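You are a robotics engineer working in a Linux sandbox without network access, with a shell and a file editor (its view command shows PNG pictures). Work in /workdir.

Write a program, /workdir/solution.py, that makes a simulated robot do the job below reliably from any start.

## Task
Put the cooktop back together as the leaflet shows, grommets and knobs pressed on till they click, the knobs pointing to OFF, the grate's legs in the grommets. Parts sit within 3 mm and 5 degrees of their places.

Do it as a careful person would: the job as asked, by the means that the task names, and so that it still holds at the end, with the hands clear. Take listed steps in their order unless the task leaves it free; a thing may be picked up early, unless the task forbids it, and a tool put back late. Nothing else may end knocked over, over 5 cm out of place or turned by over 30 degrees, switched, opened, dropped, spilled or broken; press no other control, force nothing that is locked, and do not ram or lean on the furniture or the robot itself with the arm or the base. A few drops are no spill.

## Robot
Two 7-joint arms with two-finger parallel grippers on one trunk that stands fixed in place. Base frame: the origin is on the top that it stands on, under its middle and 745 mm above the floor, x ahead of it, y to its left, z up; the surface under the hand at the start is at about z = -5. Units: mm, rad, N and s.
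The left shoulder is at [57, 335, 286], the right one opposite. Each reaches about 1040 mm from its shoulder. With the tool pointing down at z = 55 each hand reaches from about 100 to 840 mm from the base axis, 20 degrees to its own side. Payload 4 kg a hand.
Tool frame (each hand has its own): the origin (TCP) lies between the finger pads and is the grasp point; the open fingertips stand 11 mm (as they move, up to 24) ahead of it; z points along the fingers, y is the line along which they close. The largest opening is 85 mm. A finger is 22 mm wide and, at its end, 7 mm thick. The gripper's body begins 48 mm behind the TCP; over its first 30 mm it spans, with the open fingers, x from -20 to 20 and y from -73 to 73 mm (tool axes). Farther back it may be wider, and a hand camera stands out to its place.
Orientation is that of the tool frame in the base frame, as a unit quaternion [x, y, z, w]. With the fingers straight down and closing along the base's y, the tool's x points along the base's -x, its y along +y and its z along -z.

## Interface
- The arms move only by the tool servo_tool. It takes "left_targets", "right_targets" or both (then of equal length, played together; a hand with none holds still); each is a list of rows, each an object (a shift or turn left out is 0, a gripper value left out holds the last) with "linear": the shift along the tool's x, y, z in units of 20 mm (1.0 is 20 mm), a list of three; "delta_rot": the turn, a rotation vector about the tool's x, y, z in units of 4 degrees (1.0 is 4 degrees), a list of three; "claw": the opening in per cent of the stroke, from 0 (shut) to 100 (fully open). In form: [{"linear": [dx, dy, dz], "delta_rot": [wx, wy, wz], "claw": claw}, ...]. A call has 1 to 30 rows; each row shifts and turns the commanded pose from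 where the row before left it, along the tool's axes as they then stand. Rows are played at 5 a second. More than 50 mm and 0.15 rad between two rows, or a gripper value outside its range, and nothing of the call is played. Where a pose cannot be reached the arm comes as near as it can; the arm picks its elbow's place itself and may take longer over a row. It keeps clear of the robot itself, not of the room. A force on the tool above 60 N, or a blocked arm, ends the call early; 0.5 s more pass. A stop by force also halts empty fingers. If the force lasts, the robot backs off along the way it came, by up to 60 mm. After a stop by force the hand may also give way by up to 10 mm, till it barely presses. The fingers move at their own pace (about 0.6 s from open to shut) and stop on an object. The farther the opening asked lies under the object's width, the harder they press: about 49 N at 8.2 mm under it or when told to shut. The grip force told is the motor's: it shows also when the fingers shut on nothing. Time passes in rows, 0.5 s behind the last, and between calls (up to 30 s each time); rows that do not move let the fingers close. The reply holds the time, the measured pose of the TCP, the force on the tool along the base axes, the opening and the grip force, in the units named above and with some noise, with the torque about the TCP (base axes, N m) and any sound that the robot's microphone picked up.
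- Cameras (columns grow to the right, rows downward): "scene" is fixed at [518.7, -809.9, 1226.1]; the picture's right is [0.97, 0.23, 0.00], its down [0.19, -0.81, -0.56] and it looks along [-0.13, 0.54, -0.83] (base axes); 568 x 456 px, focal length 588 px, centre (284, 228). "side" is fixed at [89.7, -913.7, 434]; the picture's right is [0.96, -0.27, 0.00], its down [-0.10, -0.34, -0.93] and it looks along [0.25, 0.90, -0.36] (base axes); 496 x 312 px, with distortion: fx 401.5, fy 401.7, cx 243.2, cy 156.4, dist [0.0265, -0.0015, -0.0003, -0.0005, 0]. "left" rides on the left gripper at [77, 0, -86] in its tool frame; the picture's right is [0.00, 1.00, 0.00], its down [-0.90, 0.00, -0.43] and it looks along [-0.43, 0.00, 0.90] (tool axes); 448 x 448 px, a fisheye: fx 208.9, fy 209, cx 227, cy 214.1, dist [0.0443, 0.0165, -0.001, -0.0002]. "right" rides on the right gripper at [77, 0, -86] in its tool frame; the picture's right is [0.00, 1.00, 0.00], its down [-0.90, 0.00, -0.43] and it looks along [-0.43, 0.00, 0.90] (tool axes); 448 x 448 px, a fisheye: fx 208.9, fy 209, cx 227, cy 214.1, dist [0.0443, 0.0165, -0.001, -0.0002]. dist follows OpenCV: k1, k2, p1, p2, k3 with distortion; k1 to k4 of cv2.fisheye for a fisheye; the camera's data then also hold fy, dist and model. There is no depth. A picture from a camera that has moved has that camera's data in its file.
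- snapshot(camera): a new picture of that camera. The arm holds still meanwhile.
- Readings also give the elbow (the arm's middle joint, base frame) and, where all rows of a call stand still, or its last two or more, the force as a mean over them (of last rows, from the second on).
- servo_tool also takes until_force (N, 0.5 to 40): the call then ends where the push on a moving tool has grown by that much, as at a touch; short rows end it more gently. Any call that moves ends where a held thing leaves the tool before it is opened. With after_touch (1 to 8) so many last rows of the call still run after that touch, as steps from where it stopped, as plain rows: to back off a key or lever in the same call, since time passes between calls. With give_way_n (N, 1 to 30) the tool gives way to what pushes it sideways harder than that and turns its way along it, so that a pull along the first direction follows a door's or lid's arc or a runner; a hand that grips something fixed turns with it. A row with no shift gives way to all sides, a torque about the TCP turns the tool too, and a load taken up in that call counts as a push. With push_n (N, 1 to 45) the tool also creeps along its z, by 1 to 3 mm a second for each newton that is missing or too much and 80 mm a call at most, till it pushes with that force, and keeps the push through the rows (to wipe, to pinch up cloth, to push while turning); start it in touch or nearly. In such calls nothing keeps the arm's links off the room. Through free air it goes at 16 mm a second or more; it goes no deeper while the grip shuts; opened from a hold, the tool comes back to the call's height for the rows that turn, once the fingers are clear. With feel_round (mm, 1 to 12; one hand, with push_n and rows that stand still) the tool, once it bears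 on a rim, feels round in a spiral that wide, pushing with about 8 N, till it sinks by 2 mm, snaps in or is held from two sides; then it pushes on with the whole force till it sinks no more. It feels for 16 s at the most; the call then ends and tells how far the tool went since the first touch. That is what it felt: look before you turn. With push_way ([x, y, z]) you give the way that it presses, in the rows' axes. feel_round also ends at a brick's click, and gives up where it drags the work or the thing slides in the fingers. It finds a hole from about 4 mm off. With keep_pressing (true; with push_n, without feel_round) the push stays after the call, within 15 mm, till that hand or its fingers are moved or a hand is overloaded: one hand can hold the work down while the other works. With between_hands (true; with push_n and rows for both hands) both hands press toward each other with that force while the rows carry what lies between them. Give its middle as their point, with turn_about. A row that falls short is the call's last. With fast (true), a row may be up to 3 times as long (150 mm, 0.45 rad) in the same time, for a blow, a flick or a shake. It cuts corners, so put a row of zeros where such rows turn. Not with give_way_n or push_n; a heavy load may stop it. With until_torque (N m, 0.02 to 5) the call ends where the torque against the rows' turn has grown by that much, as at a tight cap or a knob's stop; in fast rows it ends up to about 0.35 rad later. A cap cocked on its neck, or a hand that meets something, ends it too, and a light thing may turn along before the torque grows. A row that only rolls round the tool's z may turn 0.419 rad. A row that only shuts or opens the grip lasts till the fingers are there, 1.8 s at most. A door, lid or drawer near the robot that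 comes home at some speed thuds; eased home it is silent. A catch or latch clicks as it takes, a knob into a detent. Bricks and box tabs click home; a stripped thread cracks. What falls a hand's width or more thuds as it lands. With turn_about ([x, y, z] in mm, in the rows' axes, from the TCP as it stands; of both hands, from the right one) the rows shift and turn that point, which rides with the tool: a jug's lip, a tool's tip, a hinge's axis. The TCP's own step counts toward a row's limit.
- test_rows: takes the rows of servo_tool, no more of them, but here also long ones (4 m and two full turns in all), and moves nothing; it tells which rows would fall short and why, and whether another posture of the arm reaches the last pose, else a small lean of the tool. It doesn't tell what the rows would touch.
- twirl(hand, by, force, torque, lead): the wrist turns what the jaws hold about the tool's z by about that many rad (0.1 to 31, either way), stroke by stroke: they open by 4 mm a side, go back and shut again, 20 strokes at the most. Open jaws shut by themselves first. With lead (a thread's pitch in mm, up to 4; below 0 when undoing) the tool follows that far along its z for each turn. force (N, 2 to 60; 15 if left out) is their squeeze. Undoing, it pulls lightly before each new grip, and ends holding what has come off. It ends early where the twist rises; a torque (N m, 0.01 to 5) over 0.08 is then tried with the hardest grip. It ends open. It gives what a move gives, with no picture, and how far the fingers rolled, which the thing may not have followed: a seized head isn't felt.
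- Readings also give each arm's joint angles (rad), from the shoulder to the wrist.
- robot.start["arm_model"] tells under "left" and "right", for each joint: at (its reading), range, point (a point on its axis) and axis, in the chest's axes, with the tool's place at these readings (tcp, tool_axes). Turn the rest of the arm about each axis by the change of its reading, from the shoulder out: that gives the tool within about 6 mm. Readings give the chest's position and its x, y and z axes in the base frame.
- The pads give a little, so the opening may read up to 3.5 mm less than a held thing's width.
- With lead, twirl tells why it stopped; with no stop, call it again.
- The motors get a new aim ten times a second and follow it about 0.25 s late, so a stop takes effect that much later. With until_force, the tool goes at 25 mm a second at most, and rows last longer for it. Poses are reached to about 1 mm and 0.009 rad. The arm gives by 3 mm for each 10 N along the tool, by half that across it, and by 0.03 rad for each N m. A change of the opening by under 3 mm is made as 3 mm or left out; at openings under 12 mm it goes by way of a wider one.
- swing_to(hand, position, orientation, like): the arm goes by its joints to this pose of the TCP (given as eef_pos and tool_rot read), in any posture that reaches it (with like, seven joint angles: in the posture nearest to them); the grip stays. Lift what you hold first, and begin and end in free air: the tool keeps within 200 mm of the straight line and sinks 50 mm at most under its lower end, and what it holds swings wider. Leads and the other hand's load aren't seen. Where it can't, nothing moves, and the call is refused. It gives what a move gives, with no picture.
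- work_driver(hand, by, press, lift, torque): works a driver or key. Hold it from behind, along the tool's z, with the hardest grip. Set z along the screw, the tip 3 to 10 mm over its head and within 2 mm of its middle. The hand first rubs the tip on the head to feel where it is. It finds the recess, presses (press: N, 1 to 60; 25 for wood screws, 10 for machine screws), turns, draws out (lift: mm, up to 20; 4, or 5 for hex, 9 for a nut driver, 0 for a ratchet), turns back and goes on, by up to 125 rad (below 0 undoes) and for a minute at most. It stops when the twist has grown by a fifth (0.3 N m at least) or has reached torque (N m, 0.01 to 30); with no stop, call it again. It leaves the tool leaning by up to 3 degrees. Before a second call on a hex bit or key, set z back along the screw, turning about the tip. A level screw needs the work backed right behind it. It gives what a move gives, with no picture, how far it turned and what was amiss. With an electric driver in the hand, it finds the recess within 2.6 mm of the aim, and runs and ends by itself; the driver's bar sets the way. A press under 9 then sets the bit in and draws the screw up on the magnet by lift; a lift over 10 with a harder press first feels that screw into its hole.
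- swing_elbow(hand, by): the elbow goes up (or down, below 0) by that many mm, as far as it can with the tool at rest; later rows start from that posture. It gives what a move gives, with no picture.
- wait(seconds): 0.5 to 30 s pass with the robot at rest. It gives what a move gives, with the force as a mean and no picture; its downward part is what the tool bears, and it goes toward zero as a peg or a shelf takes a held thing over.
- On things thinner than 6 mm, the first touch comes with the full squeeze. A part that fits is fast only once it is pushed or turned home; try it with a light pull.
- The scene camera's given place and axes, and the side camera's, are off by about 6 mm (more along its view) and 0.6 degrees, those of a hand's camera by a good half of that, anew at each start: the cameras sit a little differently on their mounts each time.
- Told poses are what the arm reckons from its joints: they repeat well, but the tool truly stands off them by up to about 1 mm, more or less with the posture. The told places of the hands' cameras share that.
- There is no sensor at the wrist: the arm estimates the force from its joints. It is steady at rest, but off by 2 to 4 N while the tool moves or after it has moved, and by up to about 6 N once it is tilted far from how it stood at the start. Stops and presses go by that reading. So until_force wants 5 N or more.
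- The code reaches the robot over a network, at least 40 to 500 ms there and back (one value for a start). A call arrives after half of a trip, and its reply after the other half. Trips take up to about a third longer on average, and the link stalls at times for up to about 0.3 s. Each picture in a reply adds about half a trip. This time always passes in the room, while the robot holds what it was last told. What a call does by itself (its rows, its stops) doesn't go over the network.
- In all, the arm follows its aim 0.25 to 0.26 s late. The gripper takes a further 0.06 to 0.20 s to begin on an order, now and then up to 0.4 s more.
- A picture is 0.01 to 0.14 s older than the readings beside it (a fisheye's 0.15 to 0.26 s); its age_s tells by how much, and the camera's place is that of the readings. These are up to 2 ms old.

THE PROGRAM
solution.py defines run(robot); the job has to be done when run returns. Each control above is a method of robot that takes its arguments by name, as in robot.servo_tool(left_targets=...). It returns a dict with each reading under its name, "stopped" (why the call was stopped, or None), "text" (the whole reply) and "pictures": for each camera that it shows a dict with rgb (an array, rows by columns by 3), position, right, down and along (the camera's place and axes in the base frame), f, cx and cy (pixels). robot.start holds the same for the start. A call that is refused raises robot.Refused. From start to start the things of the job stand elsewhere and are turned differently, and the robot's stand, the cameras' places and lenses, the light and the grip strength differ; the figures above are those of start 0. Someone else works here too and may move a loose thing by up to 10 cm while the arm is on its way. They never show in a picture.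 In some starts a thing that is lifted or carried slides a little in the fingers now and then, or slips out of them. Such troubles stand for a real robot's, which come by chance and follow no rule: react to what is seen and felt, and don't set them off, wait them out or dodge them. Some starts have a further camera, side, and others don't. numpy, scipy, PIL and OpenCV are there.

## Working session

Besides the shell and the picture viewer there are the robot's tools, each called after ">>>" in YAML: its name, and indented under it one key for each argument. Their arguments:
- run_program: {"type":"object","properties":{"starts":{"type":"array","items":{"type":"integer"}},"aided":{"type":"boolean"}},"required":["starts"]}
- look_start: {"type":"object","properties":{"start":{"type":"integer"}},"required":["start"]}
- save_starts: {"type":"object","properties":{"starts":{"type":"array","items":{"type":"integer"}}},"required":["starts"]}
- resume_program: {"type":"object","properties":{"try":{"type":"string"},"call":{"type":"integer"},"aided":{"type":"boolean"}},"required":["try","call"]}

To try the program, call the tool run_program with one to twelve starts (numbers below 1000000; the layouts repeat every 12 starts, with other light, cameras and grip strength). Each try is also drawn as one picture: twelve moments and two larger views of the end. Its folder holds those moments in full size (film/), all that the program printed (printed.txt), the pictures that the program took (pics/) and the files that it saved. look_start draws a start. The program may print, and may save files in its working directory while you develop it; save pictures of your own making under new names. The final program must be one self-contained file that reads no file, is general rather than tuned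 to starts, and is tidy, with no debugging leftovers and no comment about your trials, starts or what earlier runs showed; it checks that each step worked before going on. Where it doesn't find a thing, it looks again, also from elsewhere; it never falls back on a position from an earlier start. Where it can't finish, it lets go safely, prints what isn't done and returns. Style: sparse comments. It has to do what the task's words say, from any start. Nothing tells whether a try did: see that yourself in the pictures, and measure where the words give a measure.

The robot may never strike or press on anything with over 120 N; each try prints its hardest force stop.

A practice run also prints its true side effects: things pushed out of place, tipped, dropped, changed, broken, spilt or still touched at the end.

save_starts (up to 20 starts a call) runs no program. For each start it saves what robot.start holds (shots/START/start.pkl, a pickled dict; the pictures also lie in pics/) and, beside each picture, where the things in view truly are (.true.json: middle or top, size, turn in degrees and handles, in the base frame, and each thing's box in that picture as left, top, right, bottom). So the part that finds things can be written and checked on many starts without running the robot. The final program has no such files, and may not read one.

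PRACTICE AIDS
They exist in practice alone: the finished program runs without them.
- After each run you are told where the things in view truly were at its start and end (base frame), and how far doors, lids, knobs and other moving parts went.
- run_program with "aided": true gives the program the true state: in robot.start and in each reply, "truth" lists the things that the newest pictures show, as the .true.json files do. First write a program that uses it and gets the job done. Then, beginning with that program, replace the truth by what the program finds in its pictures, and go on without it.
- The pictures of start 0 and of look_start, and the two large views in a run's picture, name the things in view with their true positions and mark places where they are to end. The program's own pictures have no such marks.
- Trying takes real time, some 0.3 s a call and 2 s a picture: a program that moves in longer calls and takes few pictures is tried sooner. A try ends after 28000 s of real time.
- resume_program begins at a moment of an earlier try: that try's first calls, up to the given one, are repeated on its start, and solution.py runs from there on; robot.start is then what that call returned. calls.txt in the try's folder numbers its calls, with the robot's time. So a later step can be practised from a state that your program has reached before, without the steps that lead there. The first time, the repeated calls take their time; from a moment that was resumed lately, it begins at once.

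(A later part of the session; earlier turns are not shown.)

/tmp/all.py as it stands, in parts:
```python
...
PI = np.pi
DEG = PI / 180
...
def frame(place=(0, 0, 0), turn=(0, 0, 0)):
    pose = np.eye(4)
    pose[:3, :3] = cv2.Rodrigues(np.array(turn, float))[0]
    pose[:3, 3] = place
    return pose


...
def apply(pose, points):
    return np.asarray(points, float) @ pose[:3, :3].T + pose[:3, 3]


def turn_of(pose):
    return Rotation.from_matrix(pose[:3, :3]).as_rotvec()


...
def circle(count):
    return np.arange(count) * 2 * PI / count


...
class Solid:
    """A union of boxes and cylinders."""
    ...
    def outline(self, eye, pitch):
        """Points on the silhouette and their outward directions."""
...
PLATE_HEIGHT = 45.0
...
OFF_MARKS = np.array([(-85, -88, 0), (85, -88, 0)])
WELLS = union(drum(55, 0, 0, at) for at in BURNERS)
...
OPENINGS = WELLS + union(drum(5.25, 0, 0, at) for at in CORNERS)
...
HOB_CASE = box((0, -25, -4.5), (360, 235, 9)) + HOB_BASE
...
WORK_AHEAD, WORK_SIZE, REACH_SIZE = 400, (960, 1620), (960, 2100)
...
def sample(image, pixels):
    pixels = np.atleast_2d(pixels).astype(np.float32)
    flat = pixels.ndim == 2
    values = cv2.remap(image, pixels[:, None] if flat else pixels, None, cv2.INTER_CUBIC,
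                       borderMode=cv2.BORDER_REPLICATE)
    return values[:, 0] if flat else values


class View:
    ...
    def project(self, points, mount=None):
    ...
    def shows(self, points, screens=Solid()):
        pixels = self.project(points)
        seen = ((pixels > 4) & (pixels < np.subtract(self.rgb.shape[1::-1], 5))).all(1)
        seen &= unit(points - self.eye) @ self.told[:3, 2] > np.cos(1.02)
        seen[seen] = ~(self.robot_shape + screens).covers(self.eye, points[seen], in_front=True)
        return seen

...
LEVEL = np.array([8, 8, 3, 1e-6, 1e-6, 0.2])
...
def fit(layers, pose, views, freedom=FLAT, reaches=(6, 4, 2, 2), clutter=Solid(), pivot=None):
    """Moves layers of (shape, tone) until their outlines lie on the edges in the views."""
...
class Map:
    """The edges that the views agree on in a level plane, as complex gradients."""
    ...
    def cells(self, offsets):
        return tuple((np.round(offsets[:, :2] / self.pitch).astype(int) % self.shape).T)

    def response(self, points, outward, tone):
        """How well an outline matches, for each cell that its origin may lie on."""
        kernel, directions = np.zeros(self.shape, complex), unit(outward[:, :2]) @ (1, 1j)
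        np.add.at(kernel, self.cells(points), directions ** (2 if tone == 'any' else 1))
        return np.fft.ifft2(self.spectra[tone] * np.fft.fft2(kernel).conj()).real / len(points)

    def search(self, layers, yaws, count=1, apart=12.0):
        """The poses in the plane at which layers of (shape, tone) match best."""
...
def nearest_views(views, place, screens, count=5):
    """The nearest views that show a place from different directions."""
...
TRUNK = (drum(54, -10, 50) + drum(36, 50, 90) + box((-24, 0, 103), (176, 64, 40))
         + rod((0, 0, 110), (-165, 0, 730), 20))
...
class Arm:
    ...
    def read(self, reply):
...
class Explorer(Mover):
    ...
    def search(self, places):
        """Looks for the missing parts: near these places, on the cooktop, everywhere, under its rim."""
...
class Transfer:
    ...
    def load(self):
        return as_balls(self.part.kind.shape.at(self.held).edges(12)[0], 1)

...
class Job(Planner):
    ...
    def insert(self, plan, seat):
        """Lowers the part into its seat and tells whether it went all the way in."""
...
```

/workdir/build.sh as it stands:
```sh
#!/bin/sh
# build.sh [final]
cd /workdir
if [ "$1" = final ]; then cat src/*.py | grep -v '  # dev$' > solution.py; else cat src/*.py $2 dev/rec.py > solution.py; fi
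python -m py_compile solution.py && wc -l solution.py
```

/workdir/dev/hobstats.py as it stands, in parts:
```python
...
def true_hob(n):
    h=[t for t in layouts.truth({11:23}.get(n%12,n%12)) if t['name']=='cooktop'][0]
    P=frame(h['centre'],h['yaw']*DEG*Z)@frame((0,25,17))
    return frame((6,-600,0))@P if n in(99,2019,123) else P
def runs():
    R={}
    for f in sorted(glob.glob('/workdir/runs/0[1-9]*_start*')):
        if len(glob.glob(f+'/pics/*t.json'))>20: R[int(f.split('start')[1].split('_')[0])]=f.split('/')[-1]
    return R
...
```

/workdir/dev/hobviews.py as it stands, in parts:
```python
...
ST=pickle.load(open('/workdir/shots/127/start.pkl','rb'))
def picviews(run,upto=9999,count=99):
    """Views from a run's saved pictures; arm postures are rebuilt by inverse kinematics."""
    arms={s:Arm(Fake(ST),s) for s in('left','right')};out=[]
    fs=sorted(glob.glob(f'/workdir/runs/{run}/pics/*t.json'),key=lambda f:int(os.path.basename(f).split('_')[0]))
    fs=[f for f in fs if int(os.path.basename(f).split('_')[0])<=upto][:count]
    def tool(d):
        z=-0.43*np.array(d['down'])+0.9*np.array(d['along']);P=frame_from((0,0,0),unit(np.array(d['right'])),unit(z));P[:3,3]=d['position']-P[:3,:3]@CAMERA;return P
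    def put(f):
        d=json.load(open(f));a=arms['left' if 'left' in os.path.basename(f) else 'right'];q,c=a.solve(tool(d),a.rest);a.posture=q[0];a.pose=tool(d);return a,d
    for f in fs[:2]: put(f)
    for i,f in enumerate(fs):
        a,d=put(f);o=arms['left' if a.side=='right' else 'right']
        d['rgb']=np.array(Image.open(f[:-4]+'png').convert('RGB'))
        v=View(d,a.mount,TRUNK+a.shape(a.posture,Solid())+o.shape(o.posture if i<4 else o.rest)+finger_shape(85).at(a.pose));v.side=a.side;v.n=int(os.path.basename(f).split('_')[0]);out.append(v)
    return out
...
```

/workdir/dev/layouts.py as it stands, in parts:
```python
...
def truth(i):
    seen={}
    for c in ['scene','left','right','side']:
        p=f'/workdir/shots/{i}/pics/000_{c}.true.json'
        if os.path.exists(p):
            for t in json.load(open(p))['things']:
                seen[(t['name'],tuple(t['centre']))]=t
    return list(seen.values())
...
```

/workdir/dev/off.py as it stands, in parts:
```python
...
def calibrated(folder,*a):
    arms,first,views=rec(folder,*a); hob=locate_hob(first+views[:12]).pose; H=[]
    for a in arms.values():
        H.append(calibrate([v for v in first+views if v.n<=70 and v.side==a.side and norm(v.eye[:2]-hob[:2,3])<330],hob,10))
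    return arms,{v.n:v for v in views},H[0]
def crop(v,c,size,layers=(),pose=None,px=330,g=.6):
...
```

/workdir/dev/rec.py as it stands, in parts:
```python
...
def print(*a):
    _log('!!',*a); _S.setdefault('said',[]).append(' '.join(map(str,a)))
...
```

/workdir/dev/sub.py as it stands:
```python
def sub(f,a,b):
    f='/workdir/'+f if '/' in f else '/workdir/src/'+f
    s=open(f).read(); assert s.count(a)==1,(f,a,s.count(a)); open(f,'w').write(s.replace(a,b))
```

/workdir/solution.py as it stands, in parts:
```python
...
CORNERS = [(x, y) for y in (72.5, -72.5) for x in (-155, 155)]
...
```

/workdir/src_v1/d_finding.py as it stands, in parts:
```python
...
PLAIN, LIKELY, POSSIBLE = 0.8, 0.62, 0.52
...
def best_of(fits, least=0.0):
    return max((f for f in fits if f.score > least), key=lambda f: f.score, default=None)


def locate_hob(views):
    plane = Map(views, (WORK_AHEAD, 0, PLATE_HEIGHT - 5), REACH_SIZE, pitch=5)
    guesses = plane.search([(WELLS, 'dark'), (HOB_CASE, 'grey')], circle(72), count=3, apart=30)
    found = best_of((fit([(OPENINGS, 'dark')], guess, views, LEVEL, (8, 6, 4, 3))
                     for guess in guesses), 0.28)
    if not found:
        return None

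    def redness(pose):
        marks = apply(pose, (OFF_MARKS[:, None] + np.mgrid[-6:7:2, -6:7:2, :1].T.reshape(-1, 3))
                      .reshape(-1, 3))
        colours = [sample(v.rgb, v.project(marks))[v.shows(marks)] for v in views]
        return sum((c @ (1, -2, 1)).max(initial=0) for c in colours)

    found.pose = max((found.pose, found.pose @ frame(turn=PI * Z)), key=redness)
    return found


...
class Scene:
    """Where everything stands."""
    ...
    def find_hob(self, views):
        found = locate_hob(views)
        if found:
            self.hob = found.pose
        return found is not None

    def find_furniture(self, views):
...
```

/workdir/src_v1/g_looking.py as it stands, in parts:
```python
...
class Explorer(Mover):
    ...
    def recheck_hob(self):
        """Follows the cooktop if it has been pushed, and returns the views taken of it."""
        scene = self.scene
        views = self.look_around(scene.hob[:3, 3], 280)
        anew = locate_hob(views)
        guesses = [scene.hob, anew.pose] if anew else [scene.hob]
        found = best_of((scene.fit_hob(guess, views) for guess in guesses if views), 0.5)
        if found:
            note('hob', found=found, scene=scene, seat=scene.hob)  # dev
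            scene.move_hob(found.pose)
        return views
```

```bash
cd /workdir && cat > dev/hobstats3.py <<'EOF'
from hobstats import *
def one(item):
    n,r=item;V=picviews(r,count=14);T=true_hob(n);out=[]
    for k in (4,14):
        views=V[:k]
        plane = Map(views, (WORK_AHEAD, 0, PLATE_HEIGHT - 5), REACH_SIZE, pitch=5)
        L=[(WELLS, 'dark'), (HOB_CASE, 'grey')]
        for i,g in enumerate(plane.search(L, circle(72), count=2, apart=150)):
            ms=[]
            for sh,tone in L:
                p,o=sh.outline(3000*Z,3);R=g[:3,:3]
                ms.append(plane.response(p@R.T,o@R.T,tone)[plane.cells((g[:3,3]-plane.corner)[None])][0])
            cams=[fit([(OPENINGS, 'dark')], g, [v for v in views if v.side==s], LEVEL, (8, 6, 4, 3)) for s in('left','right')]
            per=[fit([(OPENINGS,'dark')],g,[v],LEVEL,(8,6,4,3)) for v in nearest_views(views,g[:3,3],Solid())]
            out.append((n,k,i,norm((g-T)[:2,3]),ms,[(p.score,p.seen,*(p.pose-T)[:3,3]) for p in cams],[(p.score,p.seen,*(p.pose-T)[:3,3]) for p in per]))
    return out
if __name__=='__main__':
    from multiprocessing import Pool
    pickle.dump(sum(Pool(2).map(one,runs().items(),1),[]),open('/tmp/hobstats3.pkl','wb'))
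EOF
OMP_NUM_THREADS=1 OPENBLAS_NUM_THREADS=1 python dev/hobstats3.py; cat > dev/hobstats4.py <<'EOF'
import pickle,numpy as np
D=pickle.load(open('/tmp/hobstats3.pkl','rb'))
OUT=(11,33,47,93,107,117)
def top(s):
    s=np.array(s).reshape(-1,5); return (s[:,0]*np.minimum(1,s[:,1]/.65)).max(initial=0)
for k in (4,14):
    A=[d for d in D if d[1]==k]
    good=lambda d:d[0] not in OUT and d[2]==0
    T=[d for d in A if good(d)];F=[d for d in A if not good(d)]
    print('views',k,'far',[(d[0],int(d[3])) for d in T if d[3]>15])
    for name,f in(('wells',lambda d:d[4][0]),('case',lambda d:d[4][1]),('map',lambda d:np.mean(d[4])),('cam',lambda d:top(d[5])),('view',lambda d:top(d[6]))):
        print(' ',name,'true',[(d[0],round(float(f(d)),2)) for d in sorted(T,key=f)[:4]],'med %.2f'%np.median([f(d) for d in T]),'false',[(d[0],round(float(f(d)),2)) for d in sorted(F,key=f)[::-1][:4]],'out %.2f'%max(f(d) for d in F if d[0] in OUT and d[2]==0))
EOF
python dev/hobstats4.py
```

```text
views 4 far [(22, 98), (70, 98)]
  wells true [(42, 0.5), (74, 0.52), (114, 0.56), (2010, 0.59)] med 0.80 false [(38, 0.79), (83, 0.78), (14, 0.76), (23, 0.76)] out 0.21
  case true [(42, 0.42), (114, 0.44), (81, 0.46), (129, 0.46)] med 0.69 false [(113, 0.32), (32, 0.31), (109, 0.31), (73, 0.3)] out 0.24
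  map true [(42, 0.46), (74, 0.49), (114, 0.5), (129, 0.53)] med 0.75 false [(97, 0.43), (61, 0.42), (1, 0.42), (85, 0.42)] out 0.21
  cam true [(42, 0.91), (74, 0.91), (90, 0.91), (61, 0.94)] med 0.99 false [(36, 0.68), (20, 0.65), (137, 0.64), (116, 0.63)] out 0.32
  view true [(114, 0.86), (42, 0.88), (9, 0.88), (74, 0.91)] med 0.99 false [(39, 0.65), (2005, 0.62), (97, 0.62), (72, 0.62)] out 0.27
views 14 far [(22, 103), (70, 98)]
  wells true [(37, 0.69), (42, 0.73), (82, 0.74), (2010, 0.74)] med 0.80 false [(38, 0.74), (120, 0.74), (23, 0.73), (35, 0.72)] out 0.31
  case true [(50, 0.59), (95, 0.63), (23, 0.66), (114, 0.66)] med 0.71 false [(107, 0.33), (65, 0.33), (113, 0.33), (89, 0.33)] out 0.33
  map true [(50, 0.67), (37, 0.68), (23, 0.71), (82, 0.71)] med 0.75 false [(38, 0.4), (120, 0.38), (1, 0.37), (61, 0.37)] out 0.21
  cam true [(2008, 0.77), (76, 0.81), (39, 0.81), (137, 0.81)] med 0.92 false [(105, 0.65), (14, 0.63), (30, 0.63), (81, 0.62)] out 0.21
  view true [(61, 0.96), (104, 0.97), (130, 0.97), (13, 0.98)] med 0.99 false [(36, 0.75), (105, 0.74), (55, 0.73), (2011, 0.72)] out 0.32
```

```bash
cd /workdir && python - <<'EOF'
import sys; sys.path.insert(0,'dev')
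from sub import sub
sub('d_finding.py','''def locate_hob(views):
    plane = Map(views, (WORK_AHEAD, 0, PLATE_HEIGHT - 5), REACH_SIZE, pitch=5)
    guesses = plane.search([(WELLS, 'dark'), (HOB_CASE, 'grey')], circle(72), count=3, apart=30)
    found = best_of((fit([(OPENINGS, 'dark')], guess, views, LEVEL, (8, 6, 4, 3))
                     for guess in guesses), 0.28)
    if not found:
        return None

''','''def locate_hob(views, least):
    def fitted(guess, chosen):
        return fit([(OPENINGS, 'dark')], guess, chosen, LEVEL, (8, 6, 4, 3))

''')
sub('d_finding.py','''    found.pose = max((found.pose, found.pose @ frame(turn=PI * Z)), key=redness)
    return found
''','''    plane = Map(views, (WORK_AHEAD, 0, PLATE_HEIGHT - 5), REACH_SIZE, pitch=5)
    for guess in plane.search([(WELLS, 'dark'), (HOB_CASE, 'grey')], circle(72), count=3, apart=150):
        # Uncalibrated cameras disagree with each other, so each view is judged by itself.
        fits = (fitted(guess, [view]) for view in nearest_views(views, guess[:3, 3], Solid()))
        if any(found.score * min(1, found.seen / 0.65) > least for found in fits):
            pose = fitted(guess, views).pose
            return max((pose, pose @ frame(turn=PI * Z)), key=redness)
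    return None
''')
sub('d_finding.py','''        found = locate_hob(views)
        if found:
            self.hob = found.pose
        return found is not None
''','''        pose = locate_hob(views, PLAIN)
        if pose is not None:
            self.hob = pose
        return pose is not None
''')
sub('g_looking.py','''        anew = locate_hob(views)
        guesses = [scene.hob, anew.pose] if anew else [scene.hob]
''','''        anew = locate_hob(views, 0.3)
        guesses = [scene.hob] if anew is None else [scene.hob, anew]
''')
EOF
sed -i 's/locate_hob(first+views\[:12\]).pose/locate_hob(first+views[:12],.8)/' dev/off.py
cat > dev/hobstats5.py <<'EOF'
from hobstats import *
def one(item):
    n,r=item;V=picviews(r,count=14);T=true_hob(n);got={}
    off.note=lambda w,**k:got.update(k)
    sc=Scene(TRUNK);a=sc.find_hob(V[:4]);e4=(sc.hob-T)[:3,3];b=sc.find_hob(V);c=b and sc.find_furniture(V)
    def red(pose):
        marks = apply(pose, (OFF_MARKS[:, None] + np.mgrid[-6:7:2, -6:7:2, :1].T.reshape(-1, 3)).reshape(-1, 3))
        return sum((sample(v.rgb, v.project(marks))[v.shows(marks)] @ (1, -2, 1)).max(initial=0) for v in V)
    return dict(n=n,a=a,b=b,c=c,e4=e4,e=(sc.hob-T)[:3,3],yaw=turn_of(inv(T)@sc.hob)[2]/DEG,red=red(sc.hob)/(1+red(sc.hob@frame(turn=PI*Z))),
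        leaf=c and (got['leaflet'].score,*got['leaflet'].pose[:2,3]),corner=c and got['corner'][:2,3],block=c and got['block'] and got['block'].score)
if __name__=='__main__':
    from multiprocessing import Pool
    D=Pool(2).map(one,runs().items(),1);pickle.dump(D,open('/tmp/hobstats5.pkl','wb'))
    for k in 'abc': print('not',k,sorted(d['n'] for d in D if not d[k]))
    G=[d for d in D if d['c']]
    print('xy',[(d['n'],int(norm(d['e'][:2]))) for d in sorted(G,key=lambda d:-norm(d['e'][:2]))[:6]],'xy4',[(d['n'],int(norm(d['e4'][:2]))) for d in sorted(G,key=lambda d:-norm(d['e4'][:2]))[:4]])
    print('yaw',max(abs(d['yaw']) for d in G),'red',[(d['n'],round(float(d['red']),1)) for d in sorted(G,key=lambda d:d['red'])[:5]])
    print('leaf',[(d['n'],round(float(d['leaf'][0]),2)) for d in sorted(G,key=lambda d:d['leaf'][0])[:8]],np.median([d['leaf'][0] for d in G]))
    for l in range(12):
        A=[d for d in G if d['n']%12==l and d['n'] not in(99,2019,123,22,70)];P=np.array([[*d['leaf'][1:],*d['corner']] for d in A]);E=np.abs(P-np.median(P,0))
        print(l,len(A),E.max(0).round(),[A[i]['n'] for i in E.argmax(0)])
EOF
time OMP_NUM_THREADS=1 OPENBLAS_NUM_THREADS=1 python dev/hobstats5.py
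```

```text
not a [93, 107, 117]
not b [93, 107, 117]
not c [93, 107, 117]
xy [(22, 102), (70, 100), (127, 8), (42, 8), (111, 8), (9, 6)] xy4 [(22, 102), (70, 100), (42, 9), (95, 8)]
yaw 1.5932769587806122 red [(24, 2.6), (106, 2.9), (60, 3.1), (48, 3.1), (137, 3.3)]
leaf [(42, 0.26), (29, 0.31), (131, 0.31), (90, 0.31), (44, 0.33), (89, 0.33), (34, 0.34), (78, 0.35)] 0.4521796092132981
0 13 [ 7.  5. 10. 12.] [36, 72, 36, 60]
1 13 [ 5.  5. 10. 11.] [1, 85, 1, 133]
2 13 [ 5.  6. 10. 11.] [14, 98, 62, 98]
3 11 [ 7.  5. 10. 10.] [111, 15, 27, 111]
4 13 [ 6.  4. 10.  9.] [76, 64, 16, 64]
5 11 [ 5.  3.  5. 17.] [89, 137, 53, 65]
6 11 [ 4.  6. 10.  8.] [114, 102, 90, 102]
7 12 [ 8.  5.  5. 10.] [127, 127, 19, 55]
8 12 [ 4.  5.  5. 16.] [104, 68, 8, 68]
9 8 [ 6.  5.  5. 12.] [2013, 2013, 9, 2013]
10 9 [ 5.  7. 10.  8.] [118, 82, 34, 106]
11 9 [ 2.  5. 10. 16.] [95, 83, 95, 23]
real	4m43.047s
user	9m10.038s
sys	0m5.149s
```

>>> save_starts:
  starts: [22,70]

```text
shots/22: start.pkl, pics/000_scene.true.json, pics/000_right.true.json, pics/000_left.true.json, pics/000_side.true.json
shots/70: start.pkl, pics/000_scene.true.json, pics/000_right.true.json, pics/000_left.true.json, pics/000_side.true.json
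```

```bash
cd /workdir && cat > dev/hobstats6.py <<'EOF'
from hobstats import *
def one(r):
    n=int(r.split('start')[1].split('_')[0])
    if n in(11,33,47,93,107,117,22,70): return []
    T=true_hob(n);fs=sorted(glob.glob(f'/workdir/runs/{r}/pics/*t.json'),key=lambda f:int(os.path.basename(f).split('_')[0]))
    E=np.array([json.load(open(f))['position'] for f in fs])-T[:3,3];ok=(np.abs(E[:,2]-280)<12)&(norm(E[:,:2],axis=1)<110)
    idx=[i for i in range(22,len(ok)-3) if ok[i:i+4].all() and not ok[i-1]]
    if not idx: return []
    V=picviews(r);out=[]
    for i in idx:
        p=locate_hob(V[i:i+4],.3)
        out.append(f"{n}@{V[i].n}:"+('NONE' if p is None else '%d/%d'%(norm((p-T)[:2,3]),abs(turn_of(inv(T)@p)[2]/DEG))))
    return out
if __name__=='__main__':
    from multiprocessing import Pool
    R=[f.split('/')[-1] for f in sorted(glob.glob('/workdir/runs/02[3-9]_start*')+glob.glob('/workdir/runs/03*_start*'))]
    print(' '.join(sum(Pool(2).map(one,R,1),[])))
EOF
OMP_NUM_THREADS=1 OPENBLAS_NUM_THREADS=1 python dev/hobstats6.py; cd dev; python -c "
import layouts
for n in (10,22,70): print(n,[t['centre'] for t in layouts.truth(n) if t['name']=='cooktop'])"
```

```text
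10 [[325.0, 117.0, 21.0]]
22 [[330.0, 17.0, 29.0]]
70 [[330.0, 17.0, 28.0]]multiprocessing.pool.RemoteTraceback: 
"""
Traceback (most recent call last):
  File "/workdir/dev/hobstats6.py", line 12, in one
    out.append(f"{n}@{V[i].n}:"+('NONE' if p is None else '%d/%d'%(norm((p-T)[:2,3]),abs(turn_of(inv(T)@p)[2]/DEG))))
                      ~^^^
IndexError: list index out of range
"""

The above exception was the direct cause of the following exception:

Traceback (most recent call last):
  File "/workdir/dev/hobstats6.py", line 17, in <module>
    print(' '.join(sum(Pool(2).map(one,R,1),[])))
                       ~~~~~~~~~~~^^^^^^^^^
IndexError: list index out of range
```

```bash
cd /workdir && sed -i 's/V=picviews(r);/V=picviews(r,count=999);/' dev/hobstats6.py && OMP_NUM_THREADS=1 OPENBLAS_NUM_THREADS=1 python dev/hobstats6.py 2>&1 | tail -3
```

```text
Shell command timed out.
Tool interaction exceeded 880.0 seconds.
```

```bash

```

```text
(no output)
```

```bash
pgrep -af hobstats6; free -m | head -2; cat /sys/fs/cgroup/memory.max 2>/dev/null
```

```text
               total        used        free      shared  buff/cache   available
Mem:            3984         350        3660          13         195        3633
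```

```bash
cd /workdir && python - <<'EOF'
s=open('dev/hobviews.py').read()
s=s.replace("def picviews(run,upto=9999,count=99):","def picviews(run,upto=9999,count=99,first=0):").replace("<=upto][:count]","<=upto][first:first+count]").replace("o.posture if i<4 else","o.posture if i+first<4 else")
open('dev/hobviews.py','w').write(s)
s=open('dev/hobstats6.py').read()
s=s.replace("V=picviews(r,count=999);out=[]","out=[]").replace("p=locate_hob(V[i:i+4],.3)","V=picviews(r,count=4,first=i);p=locate_hob(V,.3)").replace("V[i].n","V[0].n")
open('dev/hobstats6.py','w').write(s)
EOF
OMP_NUM_THREADS=1 OPENBLAS_NUM_THREADS=1 timeout 500 python dev/hobstats6.py 2>&1 | tail -3
```

```text
54@177:4/0 58@403:3/0 61@174:2/0 61@294:4/0 56@423:8/0 68@647:7/0 69@137:4/0 72@133:0/0 72@299:2/0 72@667:5/0 66@144:4/0 66@364:5/0 75@305:5/0 75@360:4/1 75@596:4/0 76@741:7/0 76@1317:5/0 77@281:2/0 78@407:1/0 79@610:1/0 80@338:2/0 82@474:0/0 84@333:7/0 84@395:6/0 84@632:0/0 85@456:3/0 86@338:3/0 90@211:1/0 91@1074:1/0 101@152:2/0 101@211:4/0 96@239:2/0 101@229:1/0 101@311:0/0 2019@609:2/0 99@652:1/0 101@243:1/0 95@454:1/0 2007@197:2/0 2010@455:4/0 2013@130:6/0 2013@322:3/1 2013@364:6/0 2014@358:2/0 2014@398:2/0 2014@441:1/0 2014@484:2/0 2014@530:1/0 102@204:1/0 102@520:1/0 108@467:4/0 111@434:8/0 120@169:0/1 120@295:2/1 122@380:1/0 120@471:1/1 120@593:2/0 130@254:2/1 130@318:2/0 131@125:2/0 133@424:2/0
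```

```bash
cd /workdir && ./build.sh final && cp solution.py solution_final_v2.py && diff solution_final_v1.py solution.py | head -70; python dev/measure.py <<'EOF'
126: 250 18 20 -3; 167 48 37; 166 48 48; 166 47 62; 336 39 37; 337 38 48; 337 39 62; 251 43 61 -3; 330 -74 51 -3; 160 -65 51 -4; 410 107 38; 101 124 38; 402 -38 38; 93 -20 38
128: 337 -38 21 -79; 379 -118 38; 345 51 49; 345 51 63; 345 50 38; 378 -116 49; 378 -116 63; 361 -33 62 101; 267 -138 52 -79; 234 28 52 -79; 260 105 39; 320 -199 39; 463 -171 39
129: 255 124 21 -179; 170 99 38; 340 100 49; 340 100 63; 340 100 38; 170 98 49; 170 99 63; 255 100 62 1; 339 213 52 -179; 169 211 52 -179; 101 25 39; 409 174 39; 99 170 39; 411 29 39
130: 325 118 24 -87; 346 204 41; 346 204 52; 346 204 66; 354 33 41; 354 34 52; 354 34 66; 350 119 65 93; 241 29 54 -87; 233 198 54 -87; 284 -39 42; 415 277 42; 429 -33 42; 270 270 42
131: 352 74 26 -87; 382 -10 43; 372 160 54; 373 160 68; 373 160 43; 382 -10 54; 381 -10 68; 377 75 67 -87; 269 -16 57 -87; 259 154 57 -87; 313 -84 44; 458 -76 44; 296 226 44; 441 234 44
132: 307 27 22 -86.6; 327 113 39; 327 114 50; 328 114 64; 337 -56 39; 337 -56 50; 337 -56 64; 332 29 63 -87; 214 107 52 -87; 223 -62 52 -87; 250 180 40; 268 -130 40; 413 -122 40; 395 188 40
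133: 344 13 26 -86; 375 -71 43; 363 100 54; 363 100 68; 364 99 43; 374 -70 54; 374 -69 68; 369 15 67 -87; 251 93 57 -86; 261 -77 57 -87; 306 -144 44; 432 174 44; 287 165 44; 451 -135 44
134: 284 86 26 -178; 200 58 43; 370 64 54; 370 64 68; 369 64 43; 200 59 54; 201 59 68; 285 61 67 -178; 197 172 57 -178; 367 177 57 -178; 128 129 44; 442 -6 44; 438 139 44; 133 -16 44
135: 346 219 19 -96; 381 300 36; 380 301 47; 381 301 61; 362 131 36; 362 131 47; 361 132 61; 371 216 60 84; 249 144 50 -96; 268 313 50 -96; 316 378 37; 281 70 37; 425 54 37; 460 362 37
136: 344 133 23 -100; 384 211 40; 383 212 51; 384 212 65; 354 44 40; 353 45 51; 353 45 65; 368 129 63 80; 272 232 53 -100; 242 65 53 -101; 412 -37 41; 269 -11 41; 325 294 41; 467 268 41
137: 311 10 23 -94; 330 -76 40; 341 94 51; 342 94 65; 342 93 40; 330 -77 51; 331 -77 65; 335 9 63 -94; 217 -69 53 -94; 228 100 53 -94; 273 168 41; 253 -142 41; 398 -151 41
EOF
cat > dev/corners.py <<'EOF'
from hobstats import *
rows=[]
for r in sys.argv[1:]:
    n=int(r.split('start')[1]);T=true_hob(n);N=len(glob.glob(f'/workdir/runs/{r}/pics/*t.json'));V=picviews(r,count=11,first=N-11);row=[]
    for c in CORNERS:
        p=apply(T,(*c,6));v=min((v for v in V if v.shows(p[None])[0]),key=lambda v:norm(v.eye-p),default=V[0]);row.append(crop(v,p,80,px=220))
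    rows.append(np.hstack(row))
Image.fromarray(np.vstack(rows).astype(np.uint8)).save('/tmp/last.png')
EOF
timeout 200 python dev/corners.py 039_start128 039_start137
```

```text
1780 solution.py
642,648c642,644
< def locate_hob(views):
<     plane = Map(views, (WORK_AHEAD, 0, PLATE_HEIGHT - 5), REACH_SIZE, pitch=5)
<     guesses = plane.search([(WELLS, 'dark'), (HOB_CASE, 'grey')], circle(72), count=3, apart=30)
<     found = best_of((fit([(OPENINGS, 'dark')], guess, views, LEVEL, (8, 6, 4, 3))
<                      for guess in guesses), 0.28)
<     if not found:
<         return None
---
> def locate_hob(views, least):
>     def fitted(guess, chosen):
>         return fit([(OPENINGS, 'dark')], guess, chosen, LEVEL, (8, 6, 4, 3))
656,657c652,659
<     found.pose = max((found.pose, found.pose @ frame(turn=PI * Z)), key=redness)
<     return found
---
>     plane = Map(views, (WORK_AHEAD, 0, PLATE_HEIGHT - 5), REACH_SIZE, pitch=5)
>     for guess in plane.search([(WELLS, 'dark'), (HOB_CASE, 'grey')], circle(72), count=3, apart=150):
>         # Uncalibrated cameras disagree with each other, so each view is judged by itself.
>         fits = (fitted(guess, [view]) for view in nearest_views(views, guess[:3, 3], Solid()))
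>         if any(found.score * min(1, found.seen / 0.65) > least for found in fits):
>             pose = fitted(guess, views).pose
>             return max((pose, pose @ frame(turn=PI * Z)), key=redness)
>     return None
764,767c766,769
<         found = locate_hob(views)
<         if found:
<             self.hob = found.pose
<         return found is not None
---
>         pose = locate_hob(views, PLAIN)
>         if pose is not None:
>             self.hob = pose
>         return pose is not None
1431,1432c1433,1434
<         anew = locate_hob(views)
<         guesses = [scene.hob, anew.pose] if anew else [scene.hob]
---
>         anew = locate_hob(views, 0.3)
>         guesses = [scene.hob] if anew is None else [scene.hob, anew]
126 13 parts; worst 1.4 mm (grommet), worst turn 1 deg
128 12 parts; worst 1.8 mm (ring), worst turn 0 deg
129 13 parts; worst 1.5 mm (ring), worst turn 0 deg
130 13 parts; worst 2.0 mm (grommet), worst turn 0 deg
131 13 parts; worst 0.9 mm (knob), worst turn 0 deg
132 13 parts; worst 1.7 mm (knob), worst turn 0 deg
133 13 parts; worst 1.7 mm (grommet), worst turn 1 deg
134 13 parts; worst 1.5 mm (knob), worst turn 0 deg
135 13 parts; worst 1.9 mm (grommet), worst turn 0 deg
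136 13 parts; worst 1.5 mm (ring), worst turn 1 deg
137 12 parts; worst 1.6 mm (knob), worst turn 0 deg
```

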